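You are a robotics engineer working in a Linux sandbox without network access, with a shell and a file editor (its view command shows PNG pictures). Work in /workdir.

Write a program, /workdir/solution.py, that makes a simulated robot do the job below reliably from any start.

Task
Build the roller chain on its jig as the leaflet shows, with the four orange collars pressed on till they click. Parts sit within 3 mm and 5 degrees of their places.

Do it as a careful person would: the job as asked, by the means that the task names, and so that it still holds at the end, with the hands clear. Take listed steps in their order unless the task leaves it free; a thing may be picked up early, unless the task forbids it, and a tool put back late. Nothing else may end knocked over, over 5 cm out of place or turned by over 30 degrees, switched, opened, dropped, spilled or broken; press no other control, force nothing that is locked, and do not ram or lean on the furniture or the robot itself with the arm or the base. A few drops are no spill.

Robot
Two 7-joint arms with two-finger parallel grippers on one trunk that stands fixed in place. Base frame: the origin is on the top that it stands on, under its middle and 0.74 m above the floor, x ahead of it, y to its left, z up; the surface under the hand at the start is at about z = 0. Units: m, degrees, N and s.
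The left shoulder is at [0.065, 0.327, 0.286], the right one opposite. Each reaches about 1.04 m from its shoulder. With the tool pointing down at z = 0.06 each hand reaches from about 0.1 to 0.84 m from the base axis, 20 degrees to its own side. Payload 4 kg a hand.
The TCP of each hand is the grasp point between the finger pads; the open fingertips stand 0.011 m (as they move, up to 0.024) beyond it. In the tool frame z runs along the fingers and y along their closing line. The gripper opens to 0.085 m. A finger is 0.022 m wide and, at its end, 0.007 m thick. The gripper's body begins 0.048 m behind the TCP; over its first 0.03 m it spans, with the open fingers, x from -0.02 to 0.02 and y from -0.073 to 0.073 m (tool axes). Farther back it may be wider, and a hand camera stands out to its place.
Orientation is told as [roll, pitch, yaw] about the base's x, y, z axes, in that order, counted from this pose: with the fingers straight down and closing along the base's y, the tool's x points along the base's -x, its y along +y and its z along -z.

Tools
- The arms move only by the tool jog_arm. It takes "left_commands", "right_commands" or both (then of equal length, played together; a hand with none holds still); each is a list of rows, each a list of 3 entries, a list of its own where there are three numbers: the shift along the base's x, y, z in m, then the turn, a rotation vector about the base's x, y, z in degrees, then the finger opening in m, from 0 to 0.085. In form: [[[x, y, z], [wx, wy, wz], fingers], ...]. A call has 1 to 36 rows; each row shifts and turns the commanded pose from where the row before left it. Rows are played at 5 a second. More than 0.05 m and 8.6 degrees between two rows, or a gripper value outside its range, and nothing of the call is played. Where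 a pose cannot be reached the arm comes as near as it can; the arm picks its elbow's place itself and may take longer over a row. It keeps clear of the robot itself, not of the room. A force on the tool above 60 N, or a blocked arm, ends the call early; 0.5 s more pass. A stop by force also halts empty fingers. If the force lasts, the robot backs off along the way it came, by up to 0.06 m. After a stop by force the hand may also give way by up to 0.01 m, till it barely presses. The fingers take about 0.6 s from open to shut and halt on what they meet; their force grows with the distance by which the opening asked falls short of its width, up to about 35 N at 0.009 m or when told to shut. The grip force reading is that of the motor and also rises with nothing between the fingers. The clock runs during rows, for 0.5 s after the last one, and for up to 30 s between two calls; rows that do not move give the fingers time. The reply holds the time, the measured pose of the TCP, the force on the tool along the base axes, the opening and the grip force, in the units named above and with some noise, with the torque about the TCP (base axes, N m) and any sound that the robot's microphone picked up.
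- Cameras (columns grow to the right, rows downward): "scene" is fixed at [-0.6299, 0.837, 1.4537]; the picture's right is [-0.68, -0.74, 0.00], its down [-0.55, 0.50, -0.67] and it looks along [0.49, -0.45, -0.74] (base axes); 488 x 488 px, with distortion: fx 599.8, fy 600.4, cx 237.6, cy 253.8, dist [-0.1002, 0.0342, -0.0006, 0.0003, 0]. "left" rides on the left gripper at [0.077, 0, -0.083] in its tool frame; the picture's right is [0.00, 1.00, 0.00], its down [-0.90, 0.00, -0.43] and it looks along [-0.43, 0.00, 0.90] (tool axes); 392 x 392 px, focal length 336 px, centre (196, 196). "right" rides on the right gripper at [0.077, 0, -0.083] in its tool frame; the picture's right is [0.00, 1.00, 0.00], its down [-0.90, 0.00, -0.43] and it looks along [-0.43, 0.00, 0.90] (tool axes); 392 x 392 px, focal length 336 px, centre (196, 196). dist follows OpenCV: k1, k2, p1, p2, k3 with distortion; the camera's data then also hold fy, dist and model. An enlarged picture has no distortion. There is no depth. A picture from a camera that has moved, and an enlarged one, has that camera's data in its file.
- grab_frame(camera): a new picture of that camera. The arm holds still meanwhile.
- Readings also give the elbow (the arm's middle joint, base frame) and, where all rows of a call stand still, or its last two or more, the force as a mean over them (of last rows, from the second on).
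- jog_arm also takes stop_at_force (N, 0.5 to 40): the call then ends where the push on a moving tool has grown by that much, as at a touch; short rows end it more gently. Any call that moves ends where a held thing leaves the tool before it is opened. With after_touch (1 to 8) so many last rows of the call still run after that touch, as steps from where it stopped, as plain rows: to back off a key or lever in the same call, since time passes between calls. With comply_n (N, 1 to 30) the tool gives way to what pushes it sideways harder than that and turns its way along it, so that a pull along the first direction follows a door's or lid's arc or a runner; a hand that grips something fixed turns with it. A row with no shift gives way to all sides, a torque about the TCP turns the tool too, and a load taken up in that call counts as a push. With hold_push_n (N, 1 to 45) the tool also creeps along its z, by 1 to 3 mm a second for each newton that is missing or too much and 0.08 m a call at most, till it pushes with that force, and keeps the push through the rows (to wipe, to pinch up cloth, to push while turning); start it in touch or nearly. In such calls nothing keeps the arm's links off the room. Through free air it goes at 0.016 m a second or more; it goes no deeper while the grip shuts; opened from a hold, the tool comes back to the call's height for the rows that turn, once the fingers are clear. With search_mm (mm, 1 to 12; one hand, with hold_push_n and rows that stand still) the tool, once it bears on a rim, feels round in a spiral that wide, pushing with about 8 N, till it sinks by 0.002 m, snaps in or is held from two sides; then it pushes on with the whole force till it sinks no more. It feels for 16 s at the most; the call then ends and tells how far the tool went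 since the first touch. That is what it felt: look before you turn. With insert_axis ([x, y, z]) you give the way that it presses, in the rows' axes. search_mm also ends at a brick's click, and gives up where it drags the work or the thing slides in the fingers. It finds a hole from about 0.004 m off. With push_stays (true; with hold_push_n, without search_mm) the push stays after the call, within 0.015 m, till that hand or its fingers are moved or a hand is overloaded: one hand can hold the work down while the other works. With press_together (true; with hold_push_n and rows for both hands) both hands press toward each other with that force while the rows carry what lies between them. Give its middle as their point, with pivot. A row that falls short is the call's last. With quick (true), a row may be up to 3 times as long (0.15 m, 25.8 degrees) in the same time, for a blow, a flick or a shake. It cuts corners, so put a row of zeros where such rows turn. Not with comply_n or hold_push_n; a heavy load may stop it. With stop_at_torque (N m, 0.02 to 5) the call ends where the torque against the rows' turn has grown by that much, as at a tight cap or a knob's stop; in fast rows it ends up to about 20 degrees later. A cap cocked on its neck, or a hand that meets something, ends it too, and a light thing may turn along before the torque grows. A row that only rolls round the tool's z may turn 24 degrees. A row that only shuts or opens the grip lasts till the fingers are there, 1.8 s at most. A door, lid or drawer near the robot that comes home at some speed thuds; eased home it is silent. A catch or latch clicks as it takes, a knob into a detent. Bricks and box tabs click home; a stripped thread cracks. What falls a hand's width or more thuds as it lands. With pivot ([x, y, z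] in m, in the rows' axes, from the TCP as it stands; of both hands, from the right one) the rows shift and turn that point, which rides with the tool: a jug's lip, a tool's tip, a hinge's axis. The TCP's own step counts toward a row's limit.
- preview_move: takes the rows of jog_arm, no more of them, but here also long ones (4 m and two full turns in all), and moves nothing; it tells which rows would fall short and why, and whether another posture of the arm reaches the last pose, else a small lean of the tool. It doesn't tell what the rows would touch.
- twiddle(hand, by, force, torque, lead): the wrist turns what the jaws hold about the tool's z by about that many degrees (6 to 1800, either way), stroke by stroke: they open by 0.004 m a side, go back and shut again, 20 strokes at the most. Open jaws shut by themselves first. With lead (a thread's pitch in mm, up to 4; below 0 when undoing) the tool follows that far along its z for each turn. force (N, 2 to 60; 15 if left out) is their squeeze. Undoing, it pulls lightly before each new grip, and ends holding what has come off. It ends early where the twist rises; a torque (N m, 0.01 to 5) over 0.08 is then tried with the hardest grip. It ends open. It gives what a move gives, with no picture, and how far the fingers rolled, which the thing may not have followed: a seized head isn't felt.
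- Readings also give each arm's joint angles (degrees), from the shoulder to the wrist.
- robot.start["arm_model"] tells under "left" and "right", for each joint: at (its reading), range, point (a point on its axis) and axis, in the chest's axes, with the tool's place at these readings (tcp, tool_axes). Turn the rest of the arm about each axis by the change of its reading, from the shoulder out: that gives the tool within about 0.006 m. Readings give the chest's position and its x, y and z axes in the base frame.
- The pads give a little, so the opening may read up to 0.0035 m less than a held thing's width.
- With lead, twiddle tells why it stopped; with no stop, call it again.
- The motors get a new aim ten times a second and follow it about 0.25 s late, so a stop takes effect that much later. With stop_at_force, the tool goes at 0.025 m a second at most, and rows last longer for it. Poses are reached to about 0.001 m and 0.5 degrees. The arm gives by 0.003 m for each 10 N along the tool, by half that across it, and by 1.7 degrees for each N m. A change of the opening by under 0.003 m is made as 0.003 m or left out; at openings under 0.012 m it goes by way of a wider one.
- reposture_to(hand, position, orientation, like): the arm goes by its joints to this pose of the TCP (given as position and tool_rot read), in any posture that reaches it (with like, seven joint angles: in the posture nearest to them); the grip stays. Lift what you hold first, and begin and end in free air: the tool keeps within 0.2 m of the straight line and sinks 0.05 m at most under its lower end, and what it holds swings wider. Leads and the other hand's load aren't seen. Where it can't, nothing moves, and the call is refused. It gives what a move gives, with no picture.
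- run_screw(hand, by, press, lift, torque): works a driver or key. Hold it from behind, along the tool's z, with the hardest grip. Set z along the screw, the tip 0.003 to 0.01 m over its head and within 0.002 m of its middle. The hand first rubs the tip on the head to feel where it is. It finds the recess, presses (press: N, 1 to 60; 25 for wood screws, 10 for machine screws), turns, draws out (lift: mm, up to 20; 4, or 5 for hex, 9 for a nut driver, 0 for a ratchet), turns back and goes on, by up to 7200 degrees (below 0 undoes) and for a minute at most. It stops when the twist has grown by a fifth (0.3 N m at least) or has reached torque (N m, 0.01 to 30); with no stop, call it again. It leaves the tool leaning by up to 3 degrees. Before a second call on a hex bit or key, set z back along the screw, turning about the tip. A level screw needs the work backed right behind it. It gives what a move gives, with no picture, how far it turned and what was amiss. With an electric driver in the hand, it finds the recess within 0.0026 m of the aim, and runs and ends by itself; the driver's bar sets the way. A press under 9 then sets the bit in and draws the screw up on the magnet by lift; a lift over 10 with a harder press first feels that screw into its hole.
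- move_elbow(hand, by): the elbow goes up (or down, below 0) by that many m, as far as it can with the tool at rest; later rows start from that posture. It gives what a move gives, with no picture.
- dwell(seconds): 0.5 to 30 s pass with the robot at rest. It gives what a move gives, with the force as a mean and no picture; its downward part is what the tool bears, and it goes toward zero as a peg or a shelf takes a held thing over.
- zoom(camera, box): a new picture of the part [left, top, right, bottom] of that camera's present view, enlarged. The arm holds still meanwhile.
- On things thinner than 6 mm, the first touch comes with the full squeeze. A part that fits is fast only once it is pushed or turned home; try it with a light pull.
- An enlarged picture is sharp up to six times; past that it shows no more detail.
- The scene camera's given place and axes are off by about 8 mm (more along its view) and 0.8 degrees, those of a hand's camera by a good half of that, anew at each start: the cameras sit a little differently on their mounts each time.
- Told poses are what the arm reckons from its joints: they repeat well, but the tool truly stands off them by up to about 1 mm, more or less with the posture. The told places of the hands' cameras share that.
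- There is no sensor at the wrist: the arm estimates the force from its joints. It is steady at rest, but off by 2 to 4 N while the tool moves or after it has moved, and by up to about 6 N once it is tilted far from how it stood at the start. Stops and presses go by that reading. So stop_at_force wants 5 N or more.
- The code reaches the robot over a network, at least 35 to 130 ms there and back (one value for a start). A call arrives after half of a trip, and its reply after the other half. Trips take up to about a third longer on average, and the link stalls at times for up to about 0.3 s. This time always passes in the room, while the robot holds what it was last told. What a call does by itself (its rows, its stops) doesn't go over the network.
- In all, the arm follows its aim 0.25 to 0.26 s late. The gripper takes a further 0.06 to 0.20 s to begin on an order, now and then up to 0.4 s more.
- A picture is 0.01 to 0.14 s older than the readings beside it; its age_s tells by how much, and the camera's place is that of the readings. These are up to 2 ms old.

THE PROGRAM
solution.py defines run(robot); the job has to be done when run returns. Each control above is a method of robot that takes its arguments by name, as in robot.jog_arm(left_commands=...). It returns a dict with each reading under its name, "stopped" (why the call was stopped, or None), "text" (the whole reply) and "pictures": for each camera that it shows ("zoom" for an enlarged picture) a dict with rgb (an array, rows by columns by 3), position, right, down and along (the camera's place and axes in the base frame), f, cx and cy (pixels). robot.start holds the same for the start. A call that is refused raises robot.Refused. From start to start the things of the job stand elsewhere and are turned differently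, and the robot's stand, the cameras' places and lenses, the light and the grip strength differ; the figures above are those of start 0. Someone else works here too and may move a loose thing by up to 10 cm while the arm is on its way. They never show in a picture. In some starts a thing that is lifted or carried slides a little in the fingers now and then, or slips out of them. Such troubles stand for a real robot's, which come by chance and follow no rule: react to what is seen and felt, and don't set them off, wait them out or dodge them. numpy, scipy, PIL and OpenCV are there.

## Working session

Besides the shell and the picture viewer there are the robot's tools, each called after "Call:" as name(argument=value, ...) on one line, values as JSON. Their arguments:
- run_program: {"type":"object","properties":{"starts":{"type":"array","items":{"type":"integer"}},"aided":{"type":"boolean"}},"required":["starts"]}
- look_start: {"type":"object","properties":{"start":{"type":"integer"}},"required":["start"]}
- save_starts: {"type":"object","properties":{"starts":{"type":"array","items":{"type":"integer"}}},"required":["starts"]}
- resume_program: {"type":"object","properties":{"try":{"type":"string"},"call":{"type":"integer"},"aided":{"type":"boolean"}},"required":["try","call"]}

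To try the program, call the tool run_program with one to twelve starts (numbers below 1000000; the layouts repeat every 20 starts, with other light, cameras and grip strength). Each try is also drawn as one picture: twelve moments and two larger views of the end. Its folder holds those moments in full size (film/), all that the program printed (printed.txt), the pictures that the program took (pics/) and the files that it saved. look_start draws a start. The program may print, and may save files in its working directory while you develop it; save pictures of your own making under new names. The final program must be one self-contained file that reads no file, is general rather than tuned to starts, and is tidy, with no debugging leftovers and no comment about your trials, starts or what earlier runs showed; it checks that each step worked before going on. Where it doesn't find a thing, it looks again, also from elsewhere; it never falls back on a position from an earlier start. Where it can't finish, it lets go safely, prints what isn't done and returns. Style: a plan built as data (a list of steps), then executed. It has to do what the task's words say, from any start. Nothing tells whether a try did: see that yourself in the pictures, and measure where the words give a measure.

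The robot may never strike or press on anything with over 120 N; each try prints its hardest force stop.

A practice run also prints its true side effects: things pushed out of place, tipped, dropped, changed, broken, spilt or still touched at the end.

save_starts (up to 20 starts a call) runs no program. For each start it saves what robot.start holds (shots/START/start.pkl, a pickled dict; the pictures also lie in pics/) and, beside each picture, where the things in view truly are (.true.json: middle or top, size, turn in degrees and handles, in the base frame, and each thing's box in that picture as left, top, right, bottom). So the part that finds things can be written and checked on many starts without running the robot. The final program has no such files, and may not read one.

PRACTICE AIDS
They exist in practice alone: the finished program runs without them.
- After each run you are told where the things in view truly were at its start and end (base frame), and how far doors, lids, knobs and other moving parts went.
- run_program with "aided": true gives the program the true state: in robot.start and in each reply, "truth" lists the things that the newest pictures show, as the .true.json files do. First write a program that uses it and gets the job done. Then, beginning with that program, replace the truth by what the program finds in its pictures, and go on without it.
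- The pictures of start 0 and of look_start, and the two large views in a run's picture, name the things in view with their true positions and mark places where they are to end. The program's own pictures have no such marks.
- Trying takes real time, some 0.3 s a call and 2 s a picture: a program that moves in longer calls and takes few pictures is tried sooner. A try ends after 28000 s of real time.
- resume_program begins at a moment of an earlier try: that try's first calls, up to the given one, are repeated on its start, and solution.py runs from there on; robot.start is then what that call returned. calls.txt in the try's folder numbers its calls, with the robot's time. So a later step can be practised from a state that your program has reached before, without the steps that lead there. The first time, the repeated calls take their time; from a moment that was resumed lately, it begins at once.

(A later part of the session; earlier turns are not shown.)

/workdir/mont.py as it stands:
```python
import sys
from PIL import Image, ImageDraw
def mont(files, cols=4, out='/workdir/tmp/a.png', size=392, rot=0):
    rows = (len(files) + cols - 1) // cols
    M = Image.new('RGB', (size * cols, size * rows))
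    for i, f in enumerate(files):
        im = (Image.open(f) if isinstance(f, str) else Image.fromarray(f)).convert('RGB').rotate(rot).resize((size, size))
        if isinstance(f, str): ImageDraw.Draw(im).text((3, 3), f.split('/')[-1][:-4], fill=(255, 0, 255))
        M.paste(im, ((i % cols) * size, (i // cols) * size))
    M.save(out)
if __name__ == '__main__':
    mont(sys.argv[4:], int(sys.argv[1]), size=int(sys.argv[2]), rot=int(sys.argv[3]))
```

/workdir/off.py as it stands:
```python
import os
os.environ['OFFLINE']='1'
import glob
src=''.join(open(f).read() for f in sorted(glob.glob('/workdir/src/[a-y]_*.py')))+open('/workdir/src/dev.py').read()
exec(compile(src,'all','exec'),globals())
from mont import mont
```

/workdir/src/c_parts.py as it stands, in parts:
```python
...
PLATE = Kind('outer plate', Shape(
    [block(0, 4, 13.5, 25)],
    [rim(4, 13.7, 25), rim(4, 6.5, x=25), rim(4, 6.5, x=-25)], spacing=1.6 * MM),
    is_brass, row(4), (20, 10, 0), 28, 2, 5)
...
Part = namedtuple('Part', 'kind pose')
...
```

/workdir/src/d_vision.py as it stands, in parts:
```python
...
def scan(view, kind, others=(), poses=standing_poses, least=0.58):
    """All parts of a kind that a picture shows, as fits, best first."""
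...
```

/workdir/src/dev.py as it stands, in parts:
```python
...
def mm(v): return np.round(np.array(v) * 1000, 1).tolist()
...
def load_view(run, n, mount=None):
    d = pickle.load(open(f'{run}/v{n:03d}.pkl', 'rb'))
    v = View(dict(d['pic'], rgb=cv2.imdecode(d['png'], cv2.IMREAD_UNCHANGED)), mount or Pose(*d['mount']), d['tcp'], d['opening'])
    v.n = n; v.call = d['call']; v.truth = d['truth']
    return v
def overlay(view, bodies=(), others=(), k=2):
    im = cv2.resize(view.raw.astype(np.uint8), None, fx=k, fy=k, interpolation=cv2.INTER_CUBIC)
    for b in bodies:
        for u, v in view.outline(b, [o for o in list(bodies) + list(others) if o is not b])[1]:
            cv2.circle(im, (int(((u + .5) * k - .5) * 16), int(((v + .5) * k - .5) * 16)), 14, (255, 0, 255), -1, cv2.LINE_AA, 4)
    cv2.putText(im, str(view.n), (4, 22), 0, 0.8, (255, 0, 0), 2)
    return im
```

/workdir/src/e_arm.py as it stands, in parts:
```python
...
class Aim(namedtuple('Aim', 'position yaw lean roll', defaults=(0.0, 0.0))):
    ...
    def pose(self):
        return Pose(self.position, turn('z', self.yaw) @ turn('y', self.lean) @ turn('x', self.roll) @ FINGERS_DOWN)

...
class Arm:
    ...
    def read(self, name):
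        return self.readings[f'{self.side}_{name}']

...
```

```bash
cd /workdir; cat src/e_arm.py src/f_job.py
```

```text
# ---------------------------------------------------------------- arms

SHOULDERS = {'left': np.array([0.06, 0.33, 0.286]), 'right': np.array([0.06, -0.33, 0.286])}
OUTWARD = {'left': 1, 'right': -1}
UPPER_ARM, FOREARM, HAND = 0.4208, 0.3144, 0.3095
NEAREST, FARTHEST = 0.252, 0.715
FINGERS_DOWN = np.diag([-1.0, 1.0, -1.0])
WIDE_OPEN = 0.085
HAND_POINTS = np.array([[0, 0.06, -0.06], [0, -0.06, -0.06], [0.085, 0, -0.085], [0, 0, -0.15], [0, 0, -HAND]])


class Aim(namedtuple('Aim', 'position yaw lean roll', defaults=(0.0, 0.0))):
    """A tool pose. The lean is about the closing line; if it is positive the camera is on the high side."""

    @classmethod
    def of(cls, pose):
        turned = pose.R @ FINGERS_DOWN
        return cls(pose.t, pose.yaw + 180, -math.degrees(math.asin(turned[2, 0])), heading(turned[2, :0:-1]))

    @property
    def pose(self):
        return Pose(self.position, turn('z', self.yaw) @ turn('y', self.lean) @ turn('x', self.roll) @ FINGERS_DOWN)

    def shifted(self, by):
        return self._replace(position=self.position + by)

    def raised(self, by):
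        return self.shifted(by * UP)

    def at_height(self, z):
        return self.raised(z - self.position[2])


def difference(start, goal):
    """The shift and the rotation vector that lead from one pose to another."""
    return goal.t - start.t, Rotation.from_matrix(goal.R @ start.R.T).as_rotvec(degrees=True)


def wrist_offset(side, pose):
    return pose.t - HAND * pose.R[:, 2] - SHOULDERS[side]


def joint_angles(side, pose):
    """The posture with the elbow straight up that reaches a tool pose."""
    wrist = wrist_offset(side, pose)
    span = np.linalg.norm(wrist)

    def corner(a, b, across):
        return math.degrees(math.acos(max(-1, min(1, (a * a + b * b - across * across) / (2 * a * b)))))

    elbow = 180 - corner(UPPER_ARM, FOREARM, span)
    shoulder = 90 - math.degrees(math.asin(wrist[2] / span)) - corner(UPPER_ARM, span, FOREARM)
    rest = (turn('z', heading(wrist)) @ turn('y', shoulder + elbow)).T @ pose.R @ turn('z', 180)
    sign = OUTWARD[side]
    return [-sign * heading(wrist), shoulder, 0.0, elbow, sign * heading(rest[:, 2]),
            Pose(R=rest).tilt, sign * heading((-rest[2, 0], rest[2, 1]))]


def strain(side, aim):
    """How awkward a pose is for an arm, in the same measure as degrees of lean; infinite if out of reach."""
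    pose = aim.pose
    wrist = wrist_offset(side, pose)
    span = np.linalg.norm(wrist)
    if not NEAREST <= span <= FARTHEST:
        return math.inf
    joints = joint_angles(side, pose)
    points, own = pose(HAND_POINTS), SHOULDERS[side]
    over_mast = own + wrist * max(0, min(1, -own[1] / (wrist[1] or 1e-9)))
    margins = [(min(apart(p, own) for p in points) - 0.072) / 0.03,
               (min(apart(p, own * (1, -1, 1)) for p in points) - 0.16) / 0.04,
               (min(apart(p, (0, 0)) for p in [*points, over_mast]) - 0.10) / 0.04,
               (span - NEAREST) / 0.025, (FARTHEST - span) / 0.05, (108 - abs(joints[0])) / 10,
               (joints[5] - 12) / 15, (114 - joints[5]) / 10, (160 - abs(joints[6])) / 35]
    return math.inf if min(margins) < 0 else 8 * sum(max(0, 1 - margin) ** 2 for margin in margins)


class Arm:
    """One arm with its gripper and camera. Both arms share the newest readings."""

    def __init__(self, robot, readings, side):
        self.robot, self.readings, self.side = robot, readings, side
        self.grip = WIDE_OPEN
        self.mount = Pose()
        self.aim = self.measured

    def read(self, name):
        return self.readings[f'{self.side}_{name}']

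    @property
    def measured(self):
        roll, lean, yaw = self.read('tool_rot')
        return Aim(np.array(self.read('position')), yaw, lean, roll)

    def miss(self, aim):
        """How far the tool is from an aim; a degree counts as a millimetre."""
        shift, twist = difference(self.measured.pose, aim.pose)
        return max(np.linalg.norm(shift), np.linalg.norm(twist) * MM)

    def unwound(self, aim, last_joint=None):
        """The same pose, with a yaw that counts whole turns the way the last joint does."""
        if last_joint is None:
            last_joint = joint_angles(self.side, aim.pose)[6]
        rough = heading(wrist_offset(self.side, aim.pose)) - 180 - OUTWARD[self.side] * last_joint
        return aim._replace(yaw=rough + wrap(aim.yaw - rough))

    def path(self, goals, step, swing=7.5):
        """Aims through the goals, bent round the zone that is too near the shoulder and the last joint's stop."""
        aims = [self.unwound(self.aim, self.read('joint angles')[6])]
        for goal in goals:
            start, goal = aims[-1], self.unwound(goal)
            distance = np.linalg.norm(goal.position - start.position)
            count = max(1, math.ceil(max(distance / step, math.dist(start[1:], goal[1:]) / swing) - 1e-6))
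            for share in np.arange(1, count) / count:
                aim = Aim(*(a + share * (b - a) for a, b in zip(start, goal)))
                if apart(start.position, goal.position) > 0.02 or abs(goal.yaw - start.yaw) > 20:
                    wrist = wrist_offset(self.side, aim.pose)
                    lacking = math.sqrt(max(0, NEAREST ** 2 - wrist[2] ** 2)) - math.hypot(*wrist[:2])
                    aim = aim.shifted(max(0, lacking) * level(heading(wrist)))
                    aim = aim._replace(yaw=np.clip(aim.yaw, heading(wrist) - 355, heading(wrist) - 5))
                aims.append(aim)
            aims.append(goal)
        return aims[1:]

    def rows(self, aims, rest=0):
        rows, last = [], self.aim.pose
        for aim in aims:
            shift, twist = difference(last, aim.pose)
            parts = 1 + int(max(np.linalg.norm(shift) / 0.048, np.linalg.norm(twist) / 8.4))
            rows += [[(shift / parts).tolist(), (twist / parts).tolist(), self.grip]] * parts
            last = aim.pose
        return rows + [[[0, 0, 0], [0, 0, 0], self.grip]] * rest

    def note(self, reply):
        self.readings.update((key, value) for key, value in reply.items() if key != 'pictures')
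        return reply

    def follow(self, aims, rest=3, **options):
        """Plays the aims and rests for so many rows; returns the reply of the call that ended the move."""
        rows = self.rows(aims, rest)
        for first in range(0, len(rows), 36):
            reply = self.note(self.robot.jog_arm(**{f'{self.side}_commands': rows[first:first + 36]}, **options))
            if reply['stopped']:
                self.aim = self.measured
                return reply
        self.aim = aims[-1] if aims else self.aim
        return reply

    def go(self, *goals, step=0.03, within=2 * MM):
        """Moves freely through the goals and makes sure that the tool has come to the last."""
        aims = self.path(goals, step)
        for _ in range(3):
            reply = self.follow(aims)
            if reply['stopped']:
                raise Trouble(f'the {self.side} arm was stopped: {reply["stopped"]}')
            if self.miss(goals[-1]) < within:
                return
            log('   miss', mm(self.miss(goals[-1])), self.measured, goals[-1])  #dev
            self.aim = self.measured
            aims = self.path(goals[-1:], step)
        if self.miss(goals[-1]) > 2 * MM:
            raise Trouble(f'the {self.side} arm does not reach its place')

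    def reposture(self, aim):
        self.note(self.robot.reposture_to(hand=self.side, position=aim.position.tolist(),
                                          orientation=[aim.roll, aim.lean, wrap(aim.yaw)],
                                          like=joint_angles(self.side, aim.pose)))
        self.aim = self.measured

        self.grip = float(opening)
        return self.follow([], rest=3)

    def sight(self, aim):
        return Sight(aim.pose, self.mount, self.read('opening'))

    def picture(self, left=0, top=0, side=PIXELS):
        """A new view of a square part of what the camera sees."""
        if side == PIXELS:
            picture = self.robot.grab_frame(camera=self.side)['pictures'][self.side]
        else:
            picture = self.robot.zoom(camera=self.side, box=[left, top, left + side, top + side])['pictures']['zoom']
        return View(picture, self.mount, self.read('position'), self.read('opening'))

    def look_at(self, bodies, margin):
        """A new view, enlarged to hold the bodies with a margin round them."""
        sight = self.sight(self.measured)
        pixels, depth = sight.project(np.vstack([body.pose(body.shape.skin) for body in bodies]))
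        border = FOCAL * margin / depth[:, None].clip(0.03)
        low, high = (pixels - border).min(0).clip(0, PIXELS), (pixels + border).max(0).clip(0, PIXELS)
        side = int(np.clip((high - low).max(), 72, PIXELS))
        return self.picture(*(int(v) for v in np.clip((low + high - side) / 2, 0, PIXELS - side)), side)

    def quarters(self):
        """Four enlarged, overlapping views that cover all that the camera sees."""
        return [self.picture(left, top, 232) for left in (0, PIXELS - 232) for top in (0, PIXELS - 232)]


# ---------------------------------------------------------------- the bench

HIGH = 0.34
PARKS = {side: Aim(np.array([0.33, sign * 0.58, HIGH]), -120 if sign > 0 else -210) for side, sign in OUTWARD.items()}
SURVEYS = [[('right', 0.33, 0.0), ('right', 0.33, -0.3), ('left', 0.33, 0.3), ('left', 0.33, 0.6)],
           [('right', 0.25, 0.1), ('right', 0.25, -0.15), ('right', 0.25, -0.45), ('right', 0.48, -0.4),
            ('right', 0.48, -0.1), ('left', 0.25, 0.45), ('left', 0.22, 0.7), ('left', 0.48, 0.55),
            ('left', 0.48, 0.25)]]


class Bench:
    """The two arms and what is known of the things round them."""

    def __init__(self, robot):
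        readings = dict(robot.start)
        self.arms = {side: Arm(robot, readings, side) for side in SHOULDERS}
        self.arm = None
        self.jig = None
        self.stand = []
        self.loose = []
        self.built = {}
        self.held = None

    @property
    def fixed(self):
        """The stand, the jig and all that is on the jig."""
        return [*self.stand, *([Body(JIG_BAR, self.jig)] if self.jig else []), *self.built.values()]

    def use(self, side):
        """Makes an arm the working one; the other goes out of its way."""
        if self.arm and self.arm.side != side:
            self.travel(PARKS[self.arm.side])
        self.arm = self.arms[side]

    @property
    def ceiling(self):
        """The height above which the hand and its load pass over all parts."""
        if not self.stand:
            return HIGH - 0.03
        return max([0.066] + [height_range(part)[1] for part in self.built.values()]) + 0.018

    def load(self, tool):
        """The held part, if any, as it is with the tool at that pose."""
        return [Part(self.held.kind, tool * self.held.pose)] if self.held else []

    def carried(self, aim):
        return [hand(aim.pose, self.arm.read('opening')), *self.load(aim.pose)]

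    def above(self, aim, z):
        """The aim, raised as far as it takes for the hand and its load to be above that height."""
        return aim.raised(max(0, z - min(height_range(body)[0] for body in self.carried(aim))))

    def travel(self, goal):
        """Takes the working hand to a goal, over the parts and round the stand."""
        arm = self.arm

        def room(aims):
            return min(clearance(body, self.stand) for aim in aims for body in self.carried(aim))

        start, end = self.above(arm.aim, self.ceiling), self.above(goal, self.ceiling)
        routes = [[start, end]]
        for lane in (0.30, 0.26, 0.22):
            ways = [aim.shifted((min(0, lane - aim.position[0]), 0, 0)) for aim in (start, end)]
            routes += [[start, ways[0], end], [start, ways[1], end], [start, *ways, end]]
        routes.append([self.above(arm.aim, HIGH - 0.03), self.above(goal, HIGH - 0.03)])
        wanted = min(0.025, room([start, end]) - 0.002)
        route = next((route for route in routes if room(arm.path(route, 0.03)) >= wanted), routes[-1])
        if route is not routes[0]: log('   route', next(k for k, r in enumerate(routes) if r is route), mm(wanted))  #dev
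        arm.go(*route, goal, step=0.03 if self.held else 0.045, within=3 * MM)

    def vantage(self, aim, parts):
        """A place near the aim from which the camera has the parts in full sight."""
        aim = self.above(aim, self.ceiling)
        shifts = [turn('z', aim.yaw) @ (x, y, z) for z in (0, 0.03)
                  for x, y in ((0, 0), (0.03, 0), (-0.03, 0), (0.06, 0), (0, 0.055), (0, -0.055))]
        aims = [aim] + [option for option in map(aim.shifted, shifts[1:]) if strain(self.arm.side, option) < 12
                        and clearance(self.carried(option)[0], self.stand) > 0.015]
        counts = np.array([[len(self.arm.sight(option).outline(part, self.load(option.pose))[0]) for part in parts]
                           for option in aims])
        shares = (counts / counts.max(0).clip(1)).min(1)
        return aims[np.argmax([share - 2 * math.dist(option.position, aim.position) for share, option in zip(shares, aims)])]

    def overhead(self, x, y, z):
        """The easiest aim at which the working camera looks down on a place from that height."""
        aims = [Aim.of(Aim(np.zeros(3), yaw, lean).pose) for yaw in range(0, 360, 30) for lean in (25.5, 15, 5)]
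        aims = [aim.shifted(z * UP + (x, y, 0) - aim.pose(CAMERA_ON_TOOL.t)) for aim in aims]
        return min(aims, key=lambda aim: strain(self.arm.side, aim) - 0.3 * aim.lean + 3 * abs(level(aim.yaw)[0])
                   + 0.005 * abs(wrap(aim.yaw - self.arm.aim.yaw)))

    def survey(self, stops):
        """Enlarged views from high over the stops, each with the side that took it."""
        views = []
        for side, x, y in stops:
            self.use(side)
            self.arm.grip = WIDE_OPEN
            self.travel(self.overhead(x, y, HIGH + 0.115))
            views += [(side, view) for view in self.arm.quarters()]
        return views

    def note_parts(self, views):
        """Brings the list of loose parts up to date with what the views show."""
        found = [(fit.score, Part(kind, fit.pose)) for view in views for kind in PARTS
                 for fit in scan(view, kind, self.stand)]
        unseen = [part for part in self.loose
                  if not any(view.clear(part.pose(part.shape.corners), self.stand, 12).all() for view in views)]
        self.loose = []
        for score, part in sorted(found, key=lambda item: -item[0]) + [(0, part) for part in unseen]:
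            if not any(overlap(part, other) for other in [*self.loose, *self.built.values()]):
                self.loose.append(part)
                if score and len(views) > 1: log('   found', part.kind.name, mm(part.pose.t), round(part.pose.yaw), round(score, 2), truth_of(part))  #dev

    def calibrate(self, side):
        """Measures how a camera sits on its hand, by looking at the jig's ends from several sides."""
        self.use(side)
        arm, across = self.arm, self.jig.yaw % 180 + 90

        def usable(station, wishes):
            post = Part(POST, self.jig * Pose((math.copysign(0.125, station), 0, JIG_TOP)))
            aims = [Aim(self.jig((station, 0, z)), across + yaw, lean) for yaw, lean, z in wishes]
            return [(aim, station) for aim in aims if strain(side, aim) < 8
                    and arm.sight(aim).clear(post.pose(post.shape.corners)).all()
                    and clearance(hand(aim.pose, WIDE_OPEN), self.stand) > 0.02]

        turns = [(yaw, 0, 0.105) for yaw in range(0, 360, 60)]
        near = max((0.1, -0.1), key=lambda station: len(usable(station, turns)) - apart(self.jig((station, 0, 0)), SHOULDERS[side]))
        stops = usable(near, turns) + usable(near, [(yaw, -15, 0.1) for yaw in (90, 270, 0)])[:1]
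        stops += usable(near, [(yaw, lean, 0.22) for lean in (20, 0) for yaw in (270, 90, 0)])[:1]
        stops.sort(key=lambda stop: arm.unwound(stop[0]).yaw)
        far = [(yaw, lean, 0.105) for lean in (0, 15, -15) for yaw in (270, 90, 0, 315, 45)]
        stops += (usable(-near, far) + usable(-0.6 * near, far))[:2]
        views = []
        for aim, station in stops:
            self.travel(aim)
            fixtures = [part for part in jig_parts(self.jig).values()
                        if apart(part.pose.t, self.jig((math.copysign(0.1, station), 0, 0))) < 0.03]
            views.append(arm.look_at(fixtures, 0.014))
        arm.mount, jig, scores = calibrate(views, self.jig)
        log('mount', side, mm(arm.mount.t), Rotation.from_matrix(arm.mount.R).as_rotvec(degrees=True), 'jig', mm(jig.t), round(jig.yaw, 2), np.round(scores, 2))  #dev
        if np.median(scores) < 0.5:
            raise Trouble(f'the {side} camera does not show the jig clearly')
        self.jig = jig

    def prepare(self):
        """Finds the stand, the jig and the parts, and calibrates both cameras."""
        for arm in self.arms.values():
            arm.go(arm.aim.at_height(HIGH + 0.03), step=0.045, within=0.02)
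        for side, arm in self.arms.items():
            arm.reposture(PARKS[side])
        views = []
        for stops in SURVEYS:
            views += self.survey(stops)
            self.stand, self.jig = (find([view for _, view in views]) for find in (find_stand, find_jig))
            if self.stand and self.jig:
                break
        else:
            raise Trouble("the jig or the leaflet's stand is nowhere to be seen")
        log('jig', mm(self.jig.t), self.jig.yaw, 'stand', mm(self.stand[1].pose.t), self.stand[1].pose.yaw)  #dev
        for side in ('right', 'left'):
            self.calibrate(side)
        for side, view in views:
            view.set_mount(self.arms[side].mount)
        self.stand = find_stand([view for _, view in views]) or self.stand
        self.jig = self.jig.shifted(-self.jig.t[2] * UP)
        self.built = jig_parts(self.jig)
        self.note_parts([view for _, view in views])
```

```bash
cd /workdir; cat src/g_plan.py src/h_work.py src/dev.py; cat runs/014_start11/log.txt | cut -c1-200 | tail -90
```

```text
# ---------------------------------------------------------------- the plan

# station: mm along the jig from its middle. height: mm of the part's foot over the table when it is home.
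# supports: what it goes onto. push: N with which it is pressed home, or 0 if it slides on freely.
Step = namedtuple('Step', 'name kind station height supports push')

PLAN = [
    Step('pin 1', PIN, -75, 18, ('spike 1',), 0),
    Step('pin 2', PIN, -25, 18, ('spike 2',), 0),
    Step('pin 3', PIN, 25, 18, ('spike 3',), 0),
    Step('pin 4', PIN, 75, 18, ('spike 4',), 0),
    Step('lower plate 1-2', PLATE, -50, 22.5, ('pin 1', 'pin 2'), 0),
    Step('lower plate 3-4', PLATE, 50, 22.5, ('pin 3', 'pin 4'), 0),
    Step('inner link A-1', LINK, -100, 26.7, ('post A', 'pin 1'), 0),
    Step('inner link 2-3', LINK, 0, 26.7, ('pin 2', 'pin 3'), 0),
    Step('inner link 4-B', LINK, 100, 26.7, ('pin 4', 'post B'), 0),
    Step('upper plate 1-2', PLATE, -50, 57.6, ('pin 1', 'pin 2'), 0),
    Step('upper plate 3-4', PLATE, 50, 57.6, ('pin 3', 'pin 4'), 0),
    Step('collar 1', COLLAR, -75, 61.6, ('pin 1',), 32),
    Step('collar 2', COLLAR, -25, 61.6, ('pin 2',), 32),
    Step('collar 3', COLLAR, 25, 61.6, ('pin 3',), 32),
    Step('collar 4', COLLAR, 75, 61.6, ('pin 4',), 32),
    Step('peg 1', PEG, -75, 47.6, ('collar 1',), 0),
    Step('peg 4', PEG, 75, 47.6, ('collar 4',), 0),
]


# ---------------------------------------------------------------- fetching and seating

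Grasp = namedtuple('Grasp', 'cost side part aim')

LEANS = sorted(range(-45, 46, 3), key=abs)
ON_TABLE = spread((10, 10, 10), (0.1, 0.1, 10))
ON_JIG = spread((2, 2, 0.3), (0.3, 0.3, 2))
JUST_PUT = spread((2, 2, 3), (3, 3, 3))
IN_HAND = spread((5, 0.5, 5), (1, 10, 1))


def grip_aim(part, yaw, lean):
    """Where the tool is when it grips a loose part, with the fingertips clear of what the part rests on."""
    kind, foot = part.kind, height_range(part)[0]
    aim = Aim(part.pose(kind.grip_height * UP), yaw, lean)
    aim = aim.shifted((kind.grip_depth - fingertip(kind.width)) * aim.pose.R[:, 2])
    on_spacer = kind is PLATE and foot > 0.015
    floor = foot + (-8 if on_spacer else 1 if kind is PLATE else 2) * MM
    return aim.raised(max(0, floor - height_range(fingers(aim.pose, kind.width))[0]))


def lean_cost(aim):
    return max(aim.lean, -1.3 * aim.lean) / 2 + 2 * abs(aim.roll)


class Job(Bench):
    """Carries out the steps of the plan."""

    def seat(self, step):
        """The pose of the step's part when it is home, from where its supports were last seen."""
        tops = [self.built[name].pose(self.built[name].kind.height * UP) for name in step.supports]
        yaw = heading(tops[1] - tops[0]) if len(tops) == 2 else self.jig.yaw
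        return Pose((*np.mean(tops, axis=0)[:2], step.height * MM), turn('z', yaw))

    def entry(self, step):
        """How far above its seat the step's part first meets its supports."""
        return max(height_range(self.built[name])[1] for name in step.supports) - step.height * MM

    def easiest(self, side, aims, opening, others, rise):
        """Of the aims, the one that costs least to come down to from so much higher, with its cost."""
        costs = [lean_cost(aim) + strain(side, aim) + strain(side, aim.raised(rise)) / 2
                 + 0.01 * abs(wrap(aim.yaw - self.arms[side].aim.yaw)) for aim in aims]
        best = math.inf, None
        for cost, aim in sorted(zip(costs, aims), key=lambda item: item[0]):
            if cost >= best[0]:
                break
            near = [other for other in others if apart(other.pose.t, aim.position) < 0.2]
            hands = [hand(aim.raised(z).pose, opening) for z in (0, rise / 2)]
            room = min(min(clearance(body, near), clearance(body, self.stand) - 0.006) for body in hands)
            if room > 0.3 * MM:
                best = min(best, (cost + max(0, 6 - room / MM), aim), key=lambda item: item[0])
        return best

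    def seating(self, side, step, held):
        """The best tool pose at which a part that is held in that way is home, with its cost."""
        spins = range(0, 360, 15) if step.kind.round else (0, 180)
        aims = [Aim.of(self.seat(step) * Pose(R=turn('z', spin)) * held.inverse()) for spin in spins]
        aims = [aim.raised(max(0, JIG_TOP + MM - height_range(fingers(aim.pose, step.kind.width))[0])) for aim in aims]
        return self.easiest(side, aims, step.kind.width + 0.012, self.built.values(), self.entry(step) + 0.02)

    def choose(self, step):
        """The part, arm and grip that suit both the place where the part lies and its seat."""
        best = Grasp(math.inf, None, None, None)
        for lean, side, part in itertools.product(LEANS, self.arms, self.loose):
            cost = (side != self.arm.side) * 3 + 8 * max(0, -OUTWARD[side] * part.pose.t[1])
            if part.kind is not step.kind or cost + abs(lean) >= best.cost:
                continue
            yaws = range(0, 360, 15) if part.kind.round else (part.pose.yaw, part.pose.yaw + 180)
            others = [other for other in self.loose + self.fixed if other is not part]
            picking, aim = self.easiest(side, [grip_aim(part, yaw, lean) for yaw in yaws], part.kind.opening, others, 0.06)
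            if cost + picking < best.cost:
                cost += picking + self.seating(side, step, aim.pose.inverse() * part.pose)[0]
                best = min(best, Grasp(cost, side, part, aim), key=lambda grasp: grasp.cost)
        if best.part is None:
            raise Trouble(f'no {step.kind.name} is known that an arm can take')
        return best

    def pinpoint(self, part):
        """Measures a loose part from close by."""
        view = self.arm.look_at([part], 0.008)
        poses = [part.pose.shifted((z - part.pose.t[2]) * UP) for z in part.kind.rests]
        fit = locate([view], part.shape, poses, 0.008, ON_TABLE)
        rest = min(part.kind.rests, key=lambda z: abs(z - fit.pose.t[2]))
        log('   pinpoint', mm(fit.pose.t), round(fit.pose.yaw, 1), round(fit.score, 2), truth_of(Part(part.kind, fit.pose)))  #dev
        if abs(rest - fit.pose.t[2]) < 4 * MM:
            middle = view.project(fit.pose(part.shape.middle))[0]
            pose = Pose(view.at_height(middle, rest + part.shape.middle[2]) - part.shape.middle[2] * UP, fit.pose.R)
            fit = fit._replace(pose=refine([view], part.shape, pose, STANDING).pose)
        if fit.score < 0.45 or not has_colour(view, Part(part.kind, fit.pose)):
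            raise Trouble(f'the {part.kind.name} is not where it was')
        return Part(part.kind, fit.pose)

    def fetch(self, step):
        """Picks up a part for the step."""
        kind, grasp = step.kind, self.choose(step)
        log('  grasp', round(grasp.cost, 1), grasp.side, grasp.aim)  #dev
        self.use(grasp.side)
        arm, part = self.arm, grasp.part
        arm.grip = kind.opening

        def aim_at(part):
            yaw = grasp.aim.yaw + (0 if kind.round else wrap(part.pose.yaw - grasp.aim.yaw, 180))
            return grip_aim(part, yaw, grasp.aim.lean)

        self.travel(self.above(grasp.aim, self.ceiling))
        self.note_parts([arm.look_at([part], 0.04)])
        part = next((other for other in self.loose if other.kind is kind and apart(other.middle, part.middle) < 0.012), None)
        if part is None:
            raise Trouble(f'the {kind.name} is not where it was')
        arm.go(self.above(aim_at(part), height_range(part)[1] + 0.018), step=0.015)
        self.loose.remove(part)
        part = self.pinpoint(part)
        aim = aim_at(part)
        arm.go(aim.at_height(arm.aim.position[2] - 0.004), step=0.003, within=0.8 * MM)
        if arm.follow(arm.path([aim], 0.004), stop_at_force=10)['stopped']:
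            raise Trouble(f'the fingers met something beside the {kind.name}')
        tool = arm.measured.pose
        arm.set_grip(0)
        log('   gripped', mm(arm.read('opening')), arm.read('grasp_force'), arm.read('contact_force'), 'miss', mm(tool.t - aim.position))  #dev
        self.held = Part(kind, tool.inverse() * part.pose)
        self.check_grip()
        arm.go(aim.raised(0.004), aim.raised(0.028), step=0.006)

    def check_grip(self):
        if not -4.5 * MM < self.arm.read('opening') - self.held.kind.width < 2 * MM:
            raise Trouble(f'the fingers do not hold the {self.held.kind.name}')

    def measure_held(self):
        """Measures how the held part sits in the fingers."""
        self.check_grip()
        kind = self.held.kind
        for margin, pitches, depths in ((0.008, (0, -6, 6), (0, -4, 4)), (0.03, range(-48, 49, 8), range(-12, 13, 4))):
            view = self.arm.look_at(self.load(self.arm.measured.pose), margin)
            point = Pose(self.held.pose(kind.grip_height * UP))
            poses = [view.tool * point * Pose(z * MM * UP, turn('y', pitch)) * point.inverse() * self.held.pose
                     for pitch in pitches for z in depths]
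            fit = locate([view], kind.shape, poses, margin, IN_HAND, axes=view.tool.R)
            new = view.tool.inverse() * fit.pose  #dev
            log('   held', round(fit.score, 2), fit.count, 'moved', mm(new(kind.grip_height * UP) - point.t), Rotation.from_matrix(new.R @ self.held.pose.R.T).as_rotvec(degrees=True).round(1), truth_of(Part(kind, fit.pose)))  #dev
            if fit.score > 0.45:
                self.held = Part(kind, view.tool.inverse() * fit.pose)
                return
        raise Trouble(f'the {kind.name} does not show in the fingers')

    def measure_supports(self, step):
        """Measures what the step's part goes onto."""
        view = self.arm.look_at([self.built[name] for name in step.supports], 0.005)
        for name in step.supports:
            part = self.built[name]
            others = [other for other in self.built.values() if other is not part] + self.load(view.tool)
            fit = locate([view], part.shape, [part.pose], 0.003, ON_JIG, others)
            log('   support', name, round(fit.score, 2), fit.count, mm(self.jig.inverse()(fit.pose(part.kind.height * UP))), round(fit.pose.tilt, 1))  #dev
            if fit.score > 0.4:
                self.built[name] = Part(part.kind, fit.pose)
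            elif name not in FIXTURES:
                raise Trouble(f'{name} does not show in its place')

    def insert(self, step):
        """Brings the held part home."""
        arm, entry = self.arm, self.entry(step)
        cost, aim = self.seating(arm.side, step, self.held.pose)
        if aim is None:
            raise Trouble(f'the {arm.side} arm cannot bring the {step.kind.name} home as it is held')
        log('  seating', round(cost, 1), aim)  #dev
        spin = (self.seat(step).inverse() * aim.pose * self.held.pose).yaw

        def home():
            return Aim.of(self.seat(step) * Pose(R=turn('z', spin)) * self.held.pose.inverse())

        self.travel(self.vantage(aim, [self.built[name] for name in step.supports]))
        self.measure_held()
        self.measure_supports(step)
        arm.go(self.above(home(), self.ceiling), home().raised(entry + 0.008), step=0.012)
        self.measure_held()
        aim = home()
        arm.go(aim.raised(entry + 0.004), step=0.002, within=0.6 * MM)
        least = max(0.3 * MM, JIG_TOP + MM - height_range(fingers(aim.pose, step.kind.width))[0])
        heights = [*np.arange(entry + 0.003, entry - 0.004, -0.001), *np.arange(entry - 0.005, 0.004, -0.003)]
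        heights = [z for z in heights if z > least + 0.002] + [least + 0.002, least + 0.001, least]
        if step.push:
            heights = np.arange(entry + 0.003, -0.012, -0.0007)
        log('   start', mm(arm.measured.position - aim.position), arm.read('contact_force'))  #dev
        reply = arm.follow([aim.raised(z) for z in heights], stop_at_force=step.push or 9)
        left = arm.measured.position[2] - aim.position[2]
        log('   end', mm(arm.measured.position - aim.position), arm.read('contact_force'), arm.read('moment'), mm(arm.read('opening')))  #dev
        if left > least + 2 * MM:
            raise Trouble(f'the {step.kind.name} did not go home')

    def let_go(self):
        arm, kind = self.arm, self.held.kind
        arm.set_grip(kind.width + 0.012)
        self.held = None
        arm.aim = arm.measured
        arm.go(arm.aim.raised(0.02), step=0.006, within=0.004)

    def inspect(self, step):
        """Makes sure that the step's part is in its seat."""
        seat = self.seat(step)
        part = Part(step.kind, seat)
        self.travel(self.vantage(self.arm.aim, [part]))
        view = self.arm.look_at([part], 0.006)
        fit = locate([view], part.shape, [seat.shifted(z * MM * UP) for z in (0, 3, 6)], 0.004, JUST_PUT, self.built.values())
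        off = fit.pose(part.shape.middle) - part.middle
        log('   inspect', round(fit.score, 2), fit.count, mm(off), round(fit.pose.tilt, 1), round(wrap(fit.pose.yaw - seat.yaw), 1), truth_of(part))  #dev
        if fit.score < 0.4 or np.linalg.norm(off) > 2.5 * MM or fit.pose.tilt > 4:
            raise Trouble(f'{step.name} is not in its seat')
        self.built[step.name] = part

    def carry_out(self, step):
        log('STEP', step.name, round(time.process_time()))  #dev
        self.fetch(step)
        self.insert(step)
        self.let_go()
        self.inspect(step)


# ================= development hooks =================
import pickle, os, sys, time
np.set_printoptions(precision=4, suppress=True, linewidth=200)
_LOG = open('log.txt', 'w') if os.environ.get('OFFLINE') is None else sys.stdout
_N = {'call': 0, 'view': 0, 'clock': 0, 'truth': None}
def log(*a):
    print(f"[c{_N['call']:<4d} v{_N['view']:<3d} {_N['clock']:6.1f}]", *a, file=_LOG); _LOG.flush()
def mm(v): return np.round(np.array(v) * 1000, 1).tolist()
Aim.__repr__ = lambda a: f'<{mm(a.position)} y{wrap(a.yaw):.1f} l{a.lean:.1f} r{a.roll:.1f}>'
NAME = {PIN: 'chain pin', PLATE: 'outer plate', LINK: 'inner link', COLLAR: 'snap collar', PEG: 'carrier peg'}
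def truth_of(part):
    ts = [t for t in _N['truth'] or [] if t['name'] == NAME.get(part.kind)]
    if not ts: return ''
    t = min(ts, key=lambda t: np.linalg.norm(part.middle - t['centre']))
    return f"err{mm(part.middle - t['centre'])} tilt {t['tilt']}"
class Spy:
    def __init__(s, robot): s.r = robot; s.start = robot.start; s.Refused = robot.Refused; _N['truth'] = robot.start.get('truth')
    def __getattr__(s, name):
        def call(**kw):
            _N['call'] += 1
            r = getattr(s.r, name)(**kw)
            _N['clock'] = r.get('clock', _N['clock'])
            if r.get('truth'): _N['truth'] = r['truth']
            extra = [l for l in r['text'].split('\n') if l and not l.startswith(('left_', 'right_', 'left joints', 'right joints', 'chest', 'clock', 'every row', 'pictures'))]
            if name not in ('zoom', 'grab_frame') and (extra or r['stopped']): log('   >', name, r['stopped'], '|', ' / '.join(extra)[:400])
            return r
        return call
_view_init = View.__init__
def _spy_view(self, picture, mount, tcp, opening):
    _view_init(self, picture, mount, tcp, opening)
    self.raw = np.asarray(picture['rgb']); self.n = _N['view']; _N['view'] += 1
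    if os.environ.get('OFFLINE') is None:
        ok, png = cv2.imencode('.png', self.raw)
        pickle.dump(dict(pic={k: v for k, v in picture.items() if k != 'rgb'}, png=png, mount=(mount.t, mount.R), tcp=tcp, opening=opening, call=_N['call'], truth=_N['truth']), open(f'v{self.n:03d}.pkl', 'wb'))
View.__init__ = _spy_view
def load_view(run, n, mount=None):
    d = pickle.load(open(f'{run}/v{n:03d}.pkl', 'rb'))
    v = View(dict(d['pic'], rgb=cv2.imdecode(d['png'], cv2.IMREAD_UNCHANGED)), mount or Pose(*d['mount']), d['tcp'], d['opening'])
    v.n = n; v.call = d['call']; v.truth = d['truth']
    return v
def overlay(view, bodies=(), others=(), k=2):
    im = cv2.resize(view.raw.astype(np.uint8), None, fx=k, fy=k, interpolation=cv2.INTER_CUBIC)
    for b in bodies:
        for u, v in view.outline(b, [o for o in list(bodies) + list(others) if o is not b])[1]:
            cv2.circle(im, (int(((u + .5) * k - .5) * 16), int(((v + .5) * k - .5) * 16)), 14, (255, 0, 255), -1, cv2.LINE_AA, 4)
    cv2.putText(im, str(view.n), (4, 22), 0, 0.8, (255, 0, 0), 2)
    return im
[c25   v16    40.0] jig [267.9, 18.7, 0.0] 90.10321490159448 stand [550.0, 20.0, 0.0] 2.792702365713282
[c45   v25    82.3] mount right [0.5, -1.3, 8.1] [ 0.1317  0.2674 -0.1468] jig [270.1, 20.1, 0.1] 90.09 [0.97 0.95 0.93 0.94 0.91 0.73 0.84 0.89 0.92]
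[c65   v34   129.0] mount left [3.7, -3.1, 5.3] [-0.101   0.0688  0.0063] jig [270.3, 20.2, -0.2] 89.95 [0.72 0.78 0.94 0.9  0.79 0.95 0.89 0.91 0.92]
[c65   v34   129.0]    found outer plate [254.9, -358.3, 18.8] 73 0.96 err[-0.1, -0.3, -1.2] tilt 0
[c65   v34   129.0]    found outer plate [197.4, -340.5, 18.4] 73 0.96 err[0.4, 0.5, -1.6] tilt 0
[c65   v34   129.0]    found outer plate [230.8, -233.2, 19.4] 73 0.96 err[-0.2, 0.8, -0.6] tilt 0
[c65   v34   129.0]    found outer plate [288.2, -251.1, 19.4] 73 0.96 err[0.2, -0.1, -0.6] tilt 0
[c65   v34   129.0]    found collar [308.9, 309.2, -4.7] 0 0.92 err[0.9, -51.8, -15.2] tilt 0
[c65   v34   129.0]    found pin [363.1, 362.2, 9.6] 0 0.88 err[0.1, -0.8, -0.4] tilt 0
[c65   v34   129.0]    found pin [365.4, 310.3, 5.4] 0 0.85 err[1.4, -0.7, -4.6] tilt 0
[c65   v34   129.0]    found pin [366.8, 257.4, 0.8] 0 0.85 err[0.8, -1.6, -9.2] tilt 0
[c65   v34   129.0]    found inner link [379.4, -380.2, 8.6] 72 0.8 err[0.4, 2.8, 9.0] tilt 0
[c65   v34   129.0]    found pin [363.0, 415.9, 3.0] 0 0.78 err[1.0, 0.9, -7.0] tilt 0
[c65   v34   129.0]    found peg [424.4, 373.6, 8.2] 0 0.77 err[1.4, 0.6, -5.3] tilt 0
[c65   v34   129.0]    found collar [307.6, 363.7, -9.5] 0 0.77 err[-0.4, 2.7, -20.0] tilt 0
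[c65   v34   129.0]    found collar [310.4, 255.4, -1.7] 0 0.77 err[2.4, -105.6, -12.2] tilt 0
[c65   v34   129.0]    found inner link [501.9, -248.0, -0.4] 62 0.77 err[0.9, -0.0, 0.1] tilt 0
[c65   v34   129.0]    found peg [426.0, 302.9, 8.8] 0 0.76 err[1.0, -1.1, -4.7] tilt 0
[c65   v34   129.0]    found collar [306.6, 415.2, 0.2] 0 0.74 err[-0.4, 2.2, -10.3] tilt 0
[c65   v34   129.0]    found inner link [412.1, -157.8, 0.3] 111 0.74 err[0.1, 0.2, 0.7] tilt 0
[c65   v34   129.0]    found outer plate [272.8, -250.4, 6.6] 105 0.7 err[-15.2, 0.6, -13.4] tilt 0
[c65   v34   129.0]    found outer plate [237.3, -345.4, 4.5] 24 0.7 err[-17.7, 12.6, -15.5] tilt 0
[c65   v34   129.0]    found collar [307.9, 359.5, 8.1] 0 0.69 err[-0.1, -1.5, -2.4] tilt 0
[c65   v34   129.0]    found outer plate [315.6, -243.9, 16.5] 143 0.68 err[27.6, 7.1, -3.5] tilt 0
[c65   v34   129.0]    found outer plate [247.8, -233.9, 16.7] 113 0.65 err[16.8, 0.1, -3.3] tilt 0
[c65   v34   129.0]    found outer plate [183.2, -334.4, 5.0] 45 0.64 err[-13.8, 6.6, -15.0] tilt 0
[c65   v34   129.0] STEP pin 1 62
[c65   v34   129.0]   grasp 2.0 left <[363.1, 362.2, 53.6] y-90.0 l0.0 r0.0>
[c69   v36   169.6]    pinpoint [363.1, 363.1, 9.5] -0.2 0.9 err[0.1, 0.1, -0.5] tilt 0
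[c70   v36   171.3]    miss 2.0 <[361.4, 363.7, 96.1] y-90.0 l0.1 r-0.1> <[363.0, 363.3, 94.9] y-90.0 l0.0 r0.0>
[c71   v36   172.7]    miss 0.8 <[363.1, 362.5, 95.0] y-90.0 l0.1 r-0.1> <[363.0, 363.3, 94.9] y-90.0 l0.0 r0.0>
[c72   v36   174.1]    miss 1.0 <[363.6, 363.4, 94.1] y-90.0 l0.1 r-0.1> <[363.0, 363.3, 94.9] y-90.0 l0.0 r0.0>
[c74   v36   179.0]    gripped 11.9 31.6 [1.1, 0.3, 1.3] miss [-1.1, -0.2, 0.3]
[c75   v36   181.2]   seating 0.6 <[269.2, -54.5, 62.3] y-119.1 l-0.0 r0.1>
[c77   v37   186.0]    held 0.77 73 moved [0.5, -1.2, -0.7] [-0.4  0.3  0. ] err[0.6, 0.9, 0.2] tilt 1
[c78   v38   186.0]    support spike 1 0.9 61 [-75.1, -0.2, 35.2] 0.1
[c80   v39   188.4]    held 0.75 74 moved [0.1, 0.0, -0.1] [-0.1  0.   0. ] err[0.6, 0.8, 0.5] tilt 0
[c81   v39   190.3]    miss 1.8 <[268.5, -56.2, 82.3] y-119.2 l-0.4 r0.0> <[270.2, -55.7, 82.7] y-119.1 l-0.3 r-0.3>
[c82   v39   191.7]    start [0.0, 0.0, 21.4] [0.2, 0.5, 0.0]
[c83   v39   195.5]    end [0.5, 0.4, 0.4] [-0.5, 1.4, 1.3] [0.01, -0.05, 0.12] 11.9
[c87   v40   200.8]    inspect 0.87 155 [-0.1, -0.3, -0.1] 0.3 0.0 err[0.4, 0.1, 0.0] tilt 0
[c87   v40   200.8] STEP pin 2 68
[c87   v40   200.8]   grasp 1.6 left <[364.5, 312.3, 54.8] y-120.0 l0.0 r0.0>
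[c91   v42   210.6]    pinpoint [364.6, 310.9, 9.7] -0.2 0.93 err[0.6, -0.1, -0.3] tilt 0
[c92   v42   212.2]    miss 1.1 <[364.0, 310.2, 94.7] y-119.9 l0.2 r0.0> <[364.6, 311.0, 94.4] y-120.0 l0.0 r0.0>
[c95   v42   218.6]    gripped 11.9 32.0 [-0.9, 1.9, 0.9] miss [0.5, -0.0, -0.2]
[c96   v42   220.8]   seating 0.2 <[270.8, -4.8, 61.8] y-119.4 l-0.2 r-0.0>
[c98   v43   224.8]    held 0.83 72 moved [0.7, 0.3, -0.2] [ 0.   0.1 -0. ] err[0.2, 0.9, 0.0] tilt 0
[c99   v44   224.8]    support spike 2 0.88 61 [-24.9, -0.0, 35.2] 0.1
[c101  v45   227.2]    held 0.77 72 moved [0.1, -0.0, -0.1] [-0.   0.2  0. ] err[1.1, 0.5, 0.2] tilt 0
[c102  v45   229.1]    miss 1.0 <[270.8, -5.1, 82.1] y-119.4 l-0.6 r0.1> <[270.1, -5.3, 82.7] y-119.4 l-0.5 r-0.0>
[c103  v45   230.5]    miss 0.8 <[269.9, -4.7, 83.1] y-119.4 l-0.6 r0.1> <[270.1, -5.3, 82.7] y-119.4 l-0.5 r-0.0>
[c104  v45   231.8]    start [0.3, -0.3, 21.4] [-0.5, 0.8, -0.1]
[c105  v45   235.6]    end [0.2, 0.2, 0.1] [-0.1, 1.3, 2.0] [0.05, 0.06, 0.19] 11.9
[c109  v46   240.8]    inspect 0.87 155 [-0.5, -0.4, -0.3] 0.2 0.0 err[0.3, 0.3, 0.0] tilt 0
[c109  v46   240.8] STEP pin 3 73
[c109  v46   240.8]   grasp 1.9 left <[363.0, 415.9, 47.0] y-120.0 l0.0 r0.0>
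[c113  v48   251.2]    pinpoint [361.7, 415.1, 9.5] 0.2 0.93 err[-0.3, 0.1, -0.5] tilt 0
[c114  v48   252.9]    miss 1.1 <[362.2, 415.0, 94.8] y-119.9 l0.0 r-0.1> <[361.8, 415.3, 93.9] y-120.0 l0.0 r0.0>
[c117  v48   259.2]    gripped 11.9 31.9 [-0.5, 0.4, 1.3] miss [0.1, -0.7, -0.5]
[c118  v48   261.4]   seating 0.5 <[270.4, 44.5, 61.5] y-119.8 l0.1 r-0.2>
[c120  v49   265.8]    held 0.83 73 moved [0.5, 0.3, -0.2] [ 0.2  0.1 -0. ] err[0.9, 0.4, 0.1] tilt 0
[c121  v50   265.8]    support spike 3 0.88 61 [24.8, 0.1, 35.2] 0.1
[c123  v51   268.3]    held 0.74 74 moved [0.1, -0.0, -0.1] [-0.1  0.1  0. ] err[0.2, 0.2, -0.1] tilt 0
[c124  v51   270.2]    start [-0.1, -0.1, 20.9] [1.0, 0.5, 0.4]
[c125  v51   274.0]    end [0.3, 0.4, 0.4] [-0.2, 0.3, 1.8] [0.04, 0.06, 0.14] 11.9
[c129  v52   279.2]    inspect 0.86 155 [0.0, -0.2, -0.1] 0.2 0.0 err[0.3, -0.0, 0.0] tilt 0
[c129  v52   279.2] STEP pin 4 78
[c129  v52   279.2]   grasp 2.6 left <[366.8, 257.3, 44.8] y-120.0 l0.0 r0.0>
[c133  v54   287.8]    pinpoint [365.8, 259.0, 9.4] -0.3 0.92 err[-0.2, 0.0, -0.6] tilt 0
[c136  v54   294.4]    gripped 11.9 31.5 [0.4, 0.5, 3.4] miss [0.3, -0.2, -0.1]
[c137  v54   296.6]   seating 0.9 <[270.7, 95.0, 61.9] y-118.9 l0.1 r-0.2>
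[c139  v55   299.8]    held 0.75 72 moved [0.6, 0.3, -0.5] [ 0.2  0.3 -0. ] err[0.5, 0.7, 0.4] tilt 0
[c140  v56   299.8]    support spike 4 0.88 61 [74.9, 0.2, 35.2] 0.1
[c142  v57   302.4]    held 0.8 71 moved [0.0, -0.0, -0.0] [-0.1 -0.1  0. ] err[0.7, 1.1, 0.9] tilt 0
[c143  v57   304.3]    miss 0.8 <[270.8, 94.3, 82.5] y-118.8 l-0.2 r0.0> <[270.0, 94.5, 82.5] y-118.9 l-0.0 r-0.1>
[c144  v57   305.6]    start [-0.2, 0.4, 21.3] [0.0, 0.4, 0.5]
[c145  v57   309.4]    end [0.4, 0.5, 0.5] [0.5, 0.9, 1.2] [-0.13, 0.16, 0.21] 11.9
[c149  v58   314.6]    inspect 0.87 155 [-0.3, -0.2, -0.2] 0.2 0.0 err[0.2, 0.1, 0.0] tilt 0
[c149  v58   314.6] STEP lower plate 1-2 83
[c149  v58   314.6]   grasp 43.2 right <[257.1, -351.2, 37.6] y-107.2 l-24.0 r0.0>
[c152  v59   327.2] TROUBLE the outer plate is not where it was
```

```bash
cd /workdir; ls runs/014_start11 | head -20; cat > t6.py <<'E'
exec(open('off.py').read())
v=load_view('runs/014_start11',58)
t0=time.time()
fits=scan(v,PLATE)
print(time.time()-t0)
for f in fits: print(mm(f.pose.t),f.pose.yaw,f.score,f.count)
for t in v.truth: print(t['name'],t['centre'])
a=overlay(v,[Part(PLATE,f.pose) for f in fits])
vs=[overlay(load_view('runs/014_start11',k)) for k in (4,5,6)]
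mont([a]+vs,2,'tmp/a.png',600)
E
python3 t6.py
```

```text
calls.txt
film
film.png
log.txt
pics
printed.txt
solution.py
v000.pkl
v001.pkl
v002.pkl
v003.pkl
v004.pkl
v005.pkl
v006.pkl
v007.pkl
v008.pkl
v009.pkl
v010.pkl
v011.pkl
v012.pkl
2.9615914821624756
chain jig [0.27, 0.02, 0.019]
chain pin [0.27, 0.045, 0.042]
chain pin [0.27, -0.055, 0.042]
chain pin [0.27, -0.005, 0.042]
chain pin [0.27, 0.095, 0.042]
carrier peg [0.423, 0.373, 0.04]
carrier peg [0.425, 0.304, 0.04]
outer plate [0.231, -0.234, 0.022]
outer plate [0.197, -0.341, 0.022]
outer plate [0.288, -0.251, 0.022]
outer plate [0.255, -0.358, 0.022]
inner link [0.412, -0.158, 0.015]
inner link [0.379, -0.383, 0.015]
inner link [0.501, -0.248, 0.015]
snap collar [0.307, 0.413, 0.015]
snap collar [0.308, 0.361, 0.015]
```

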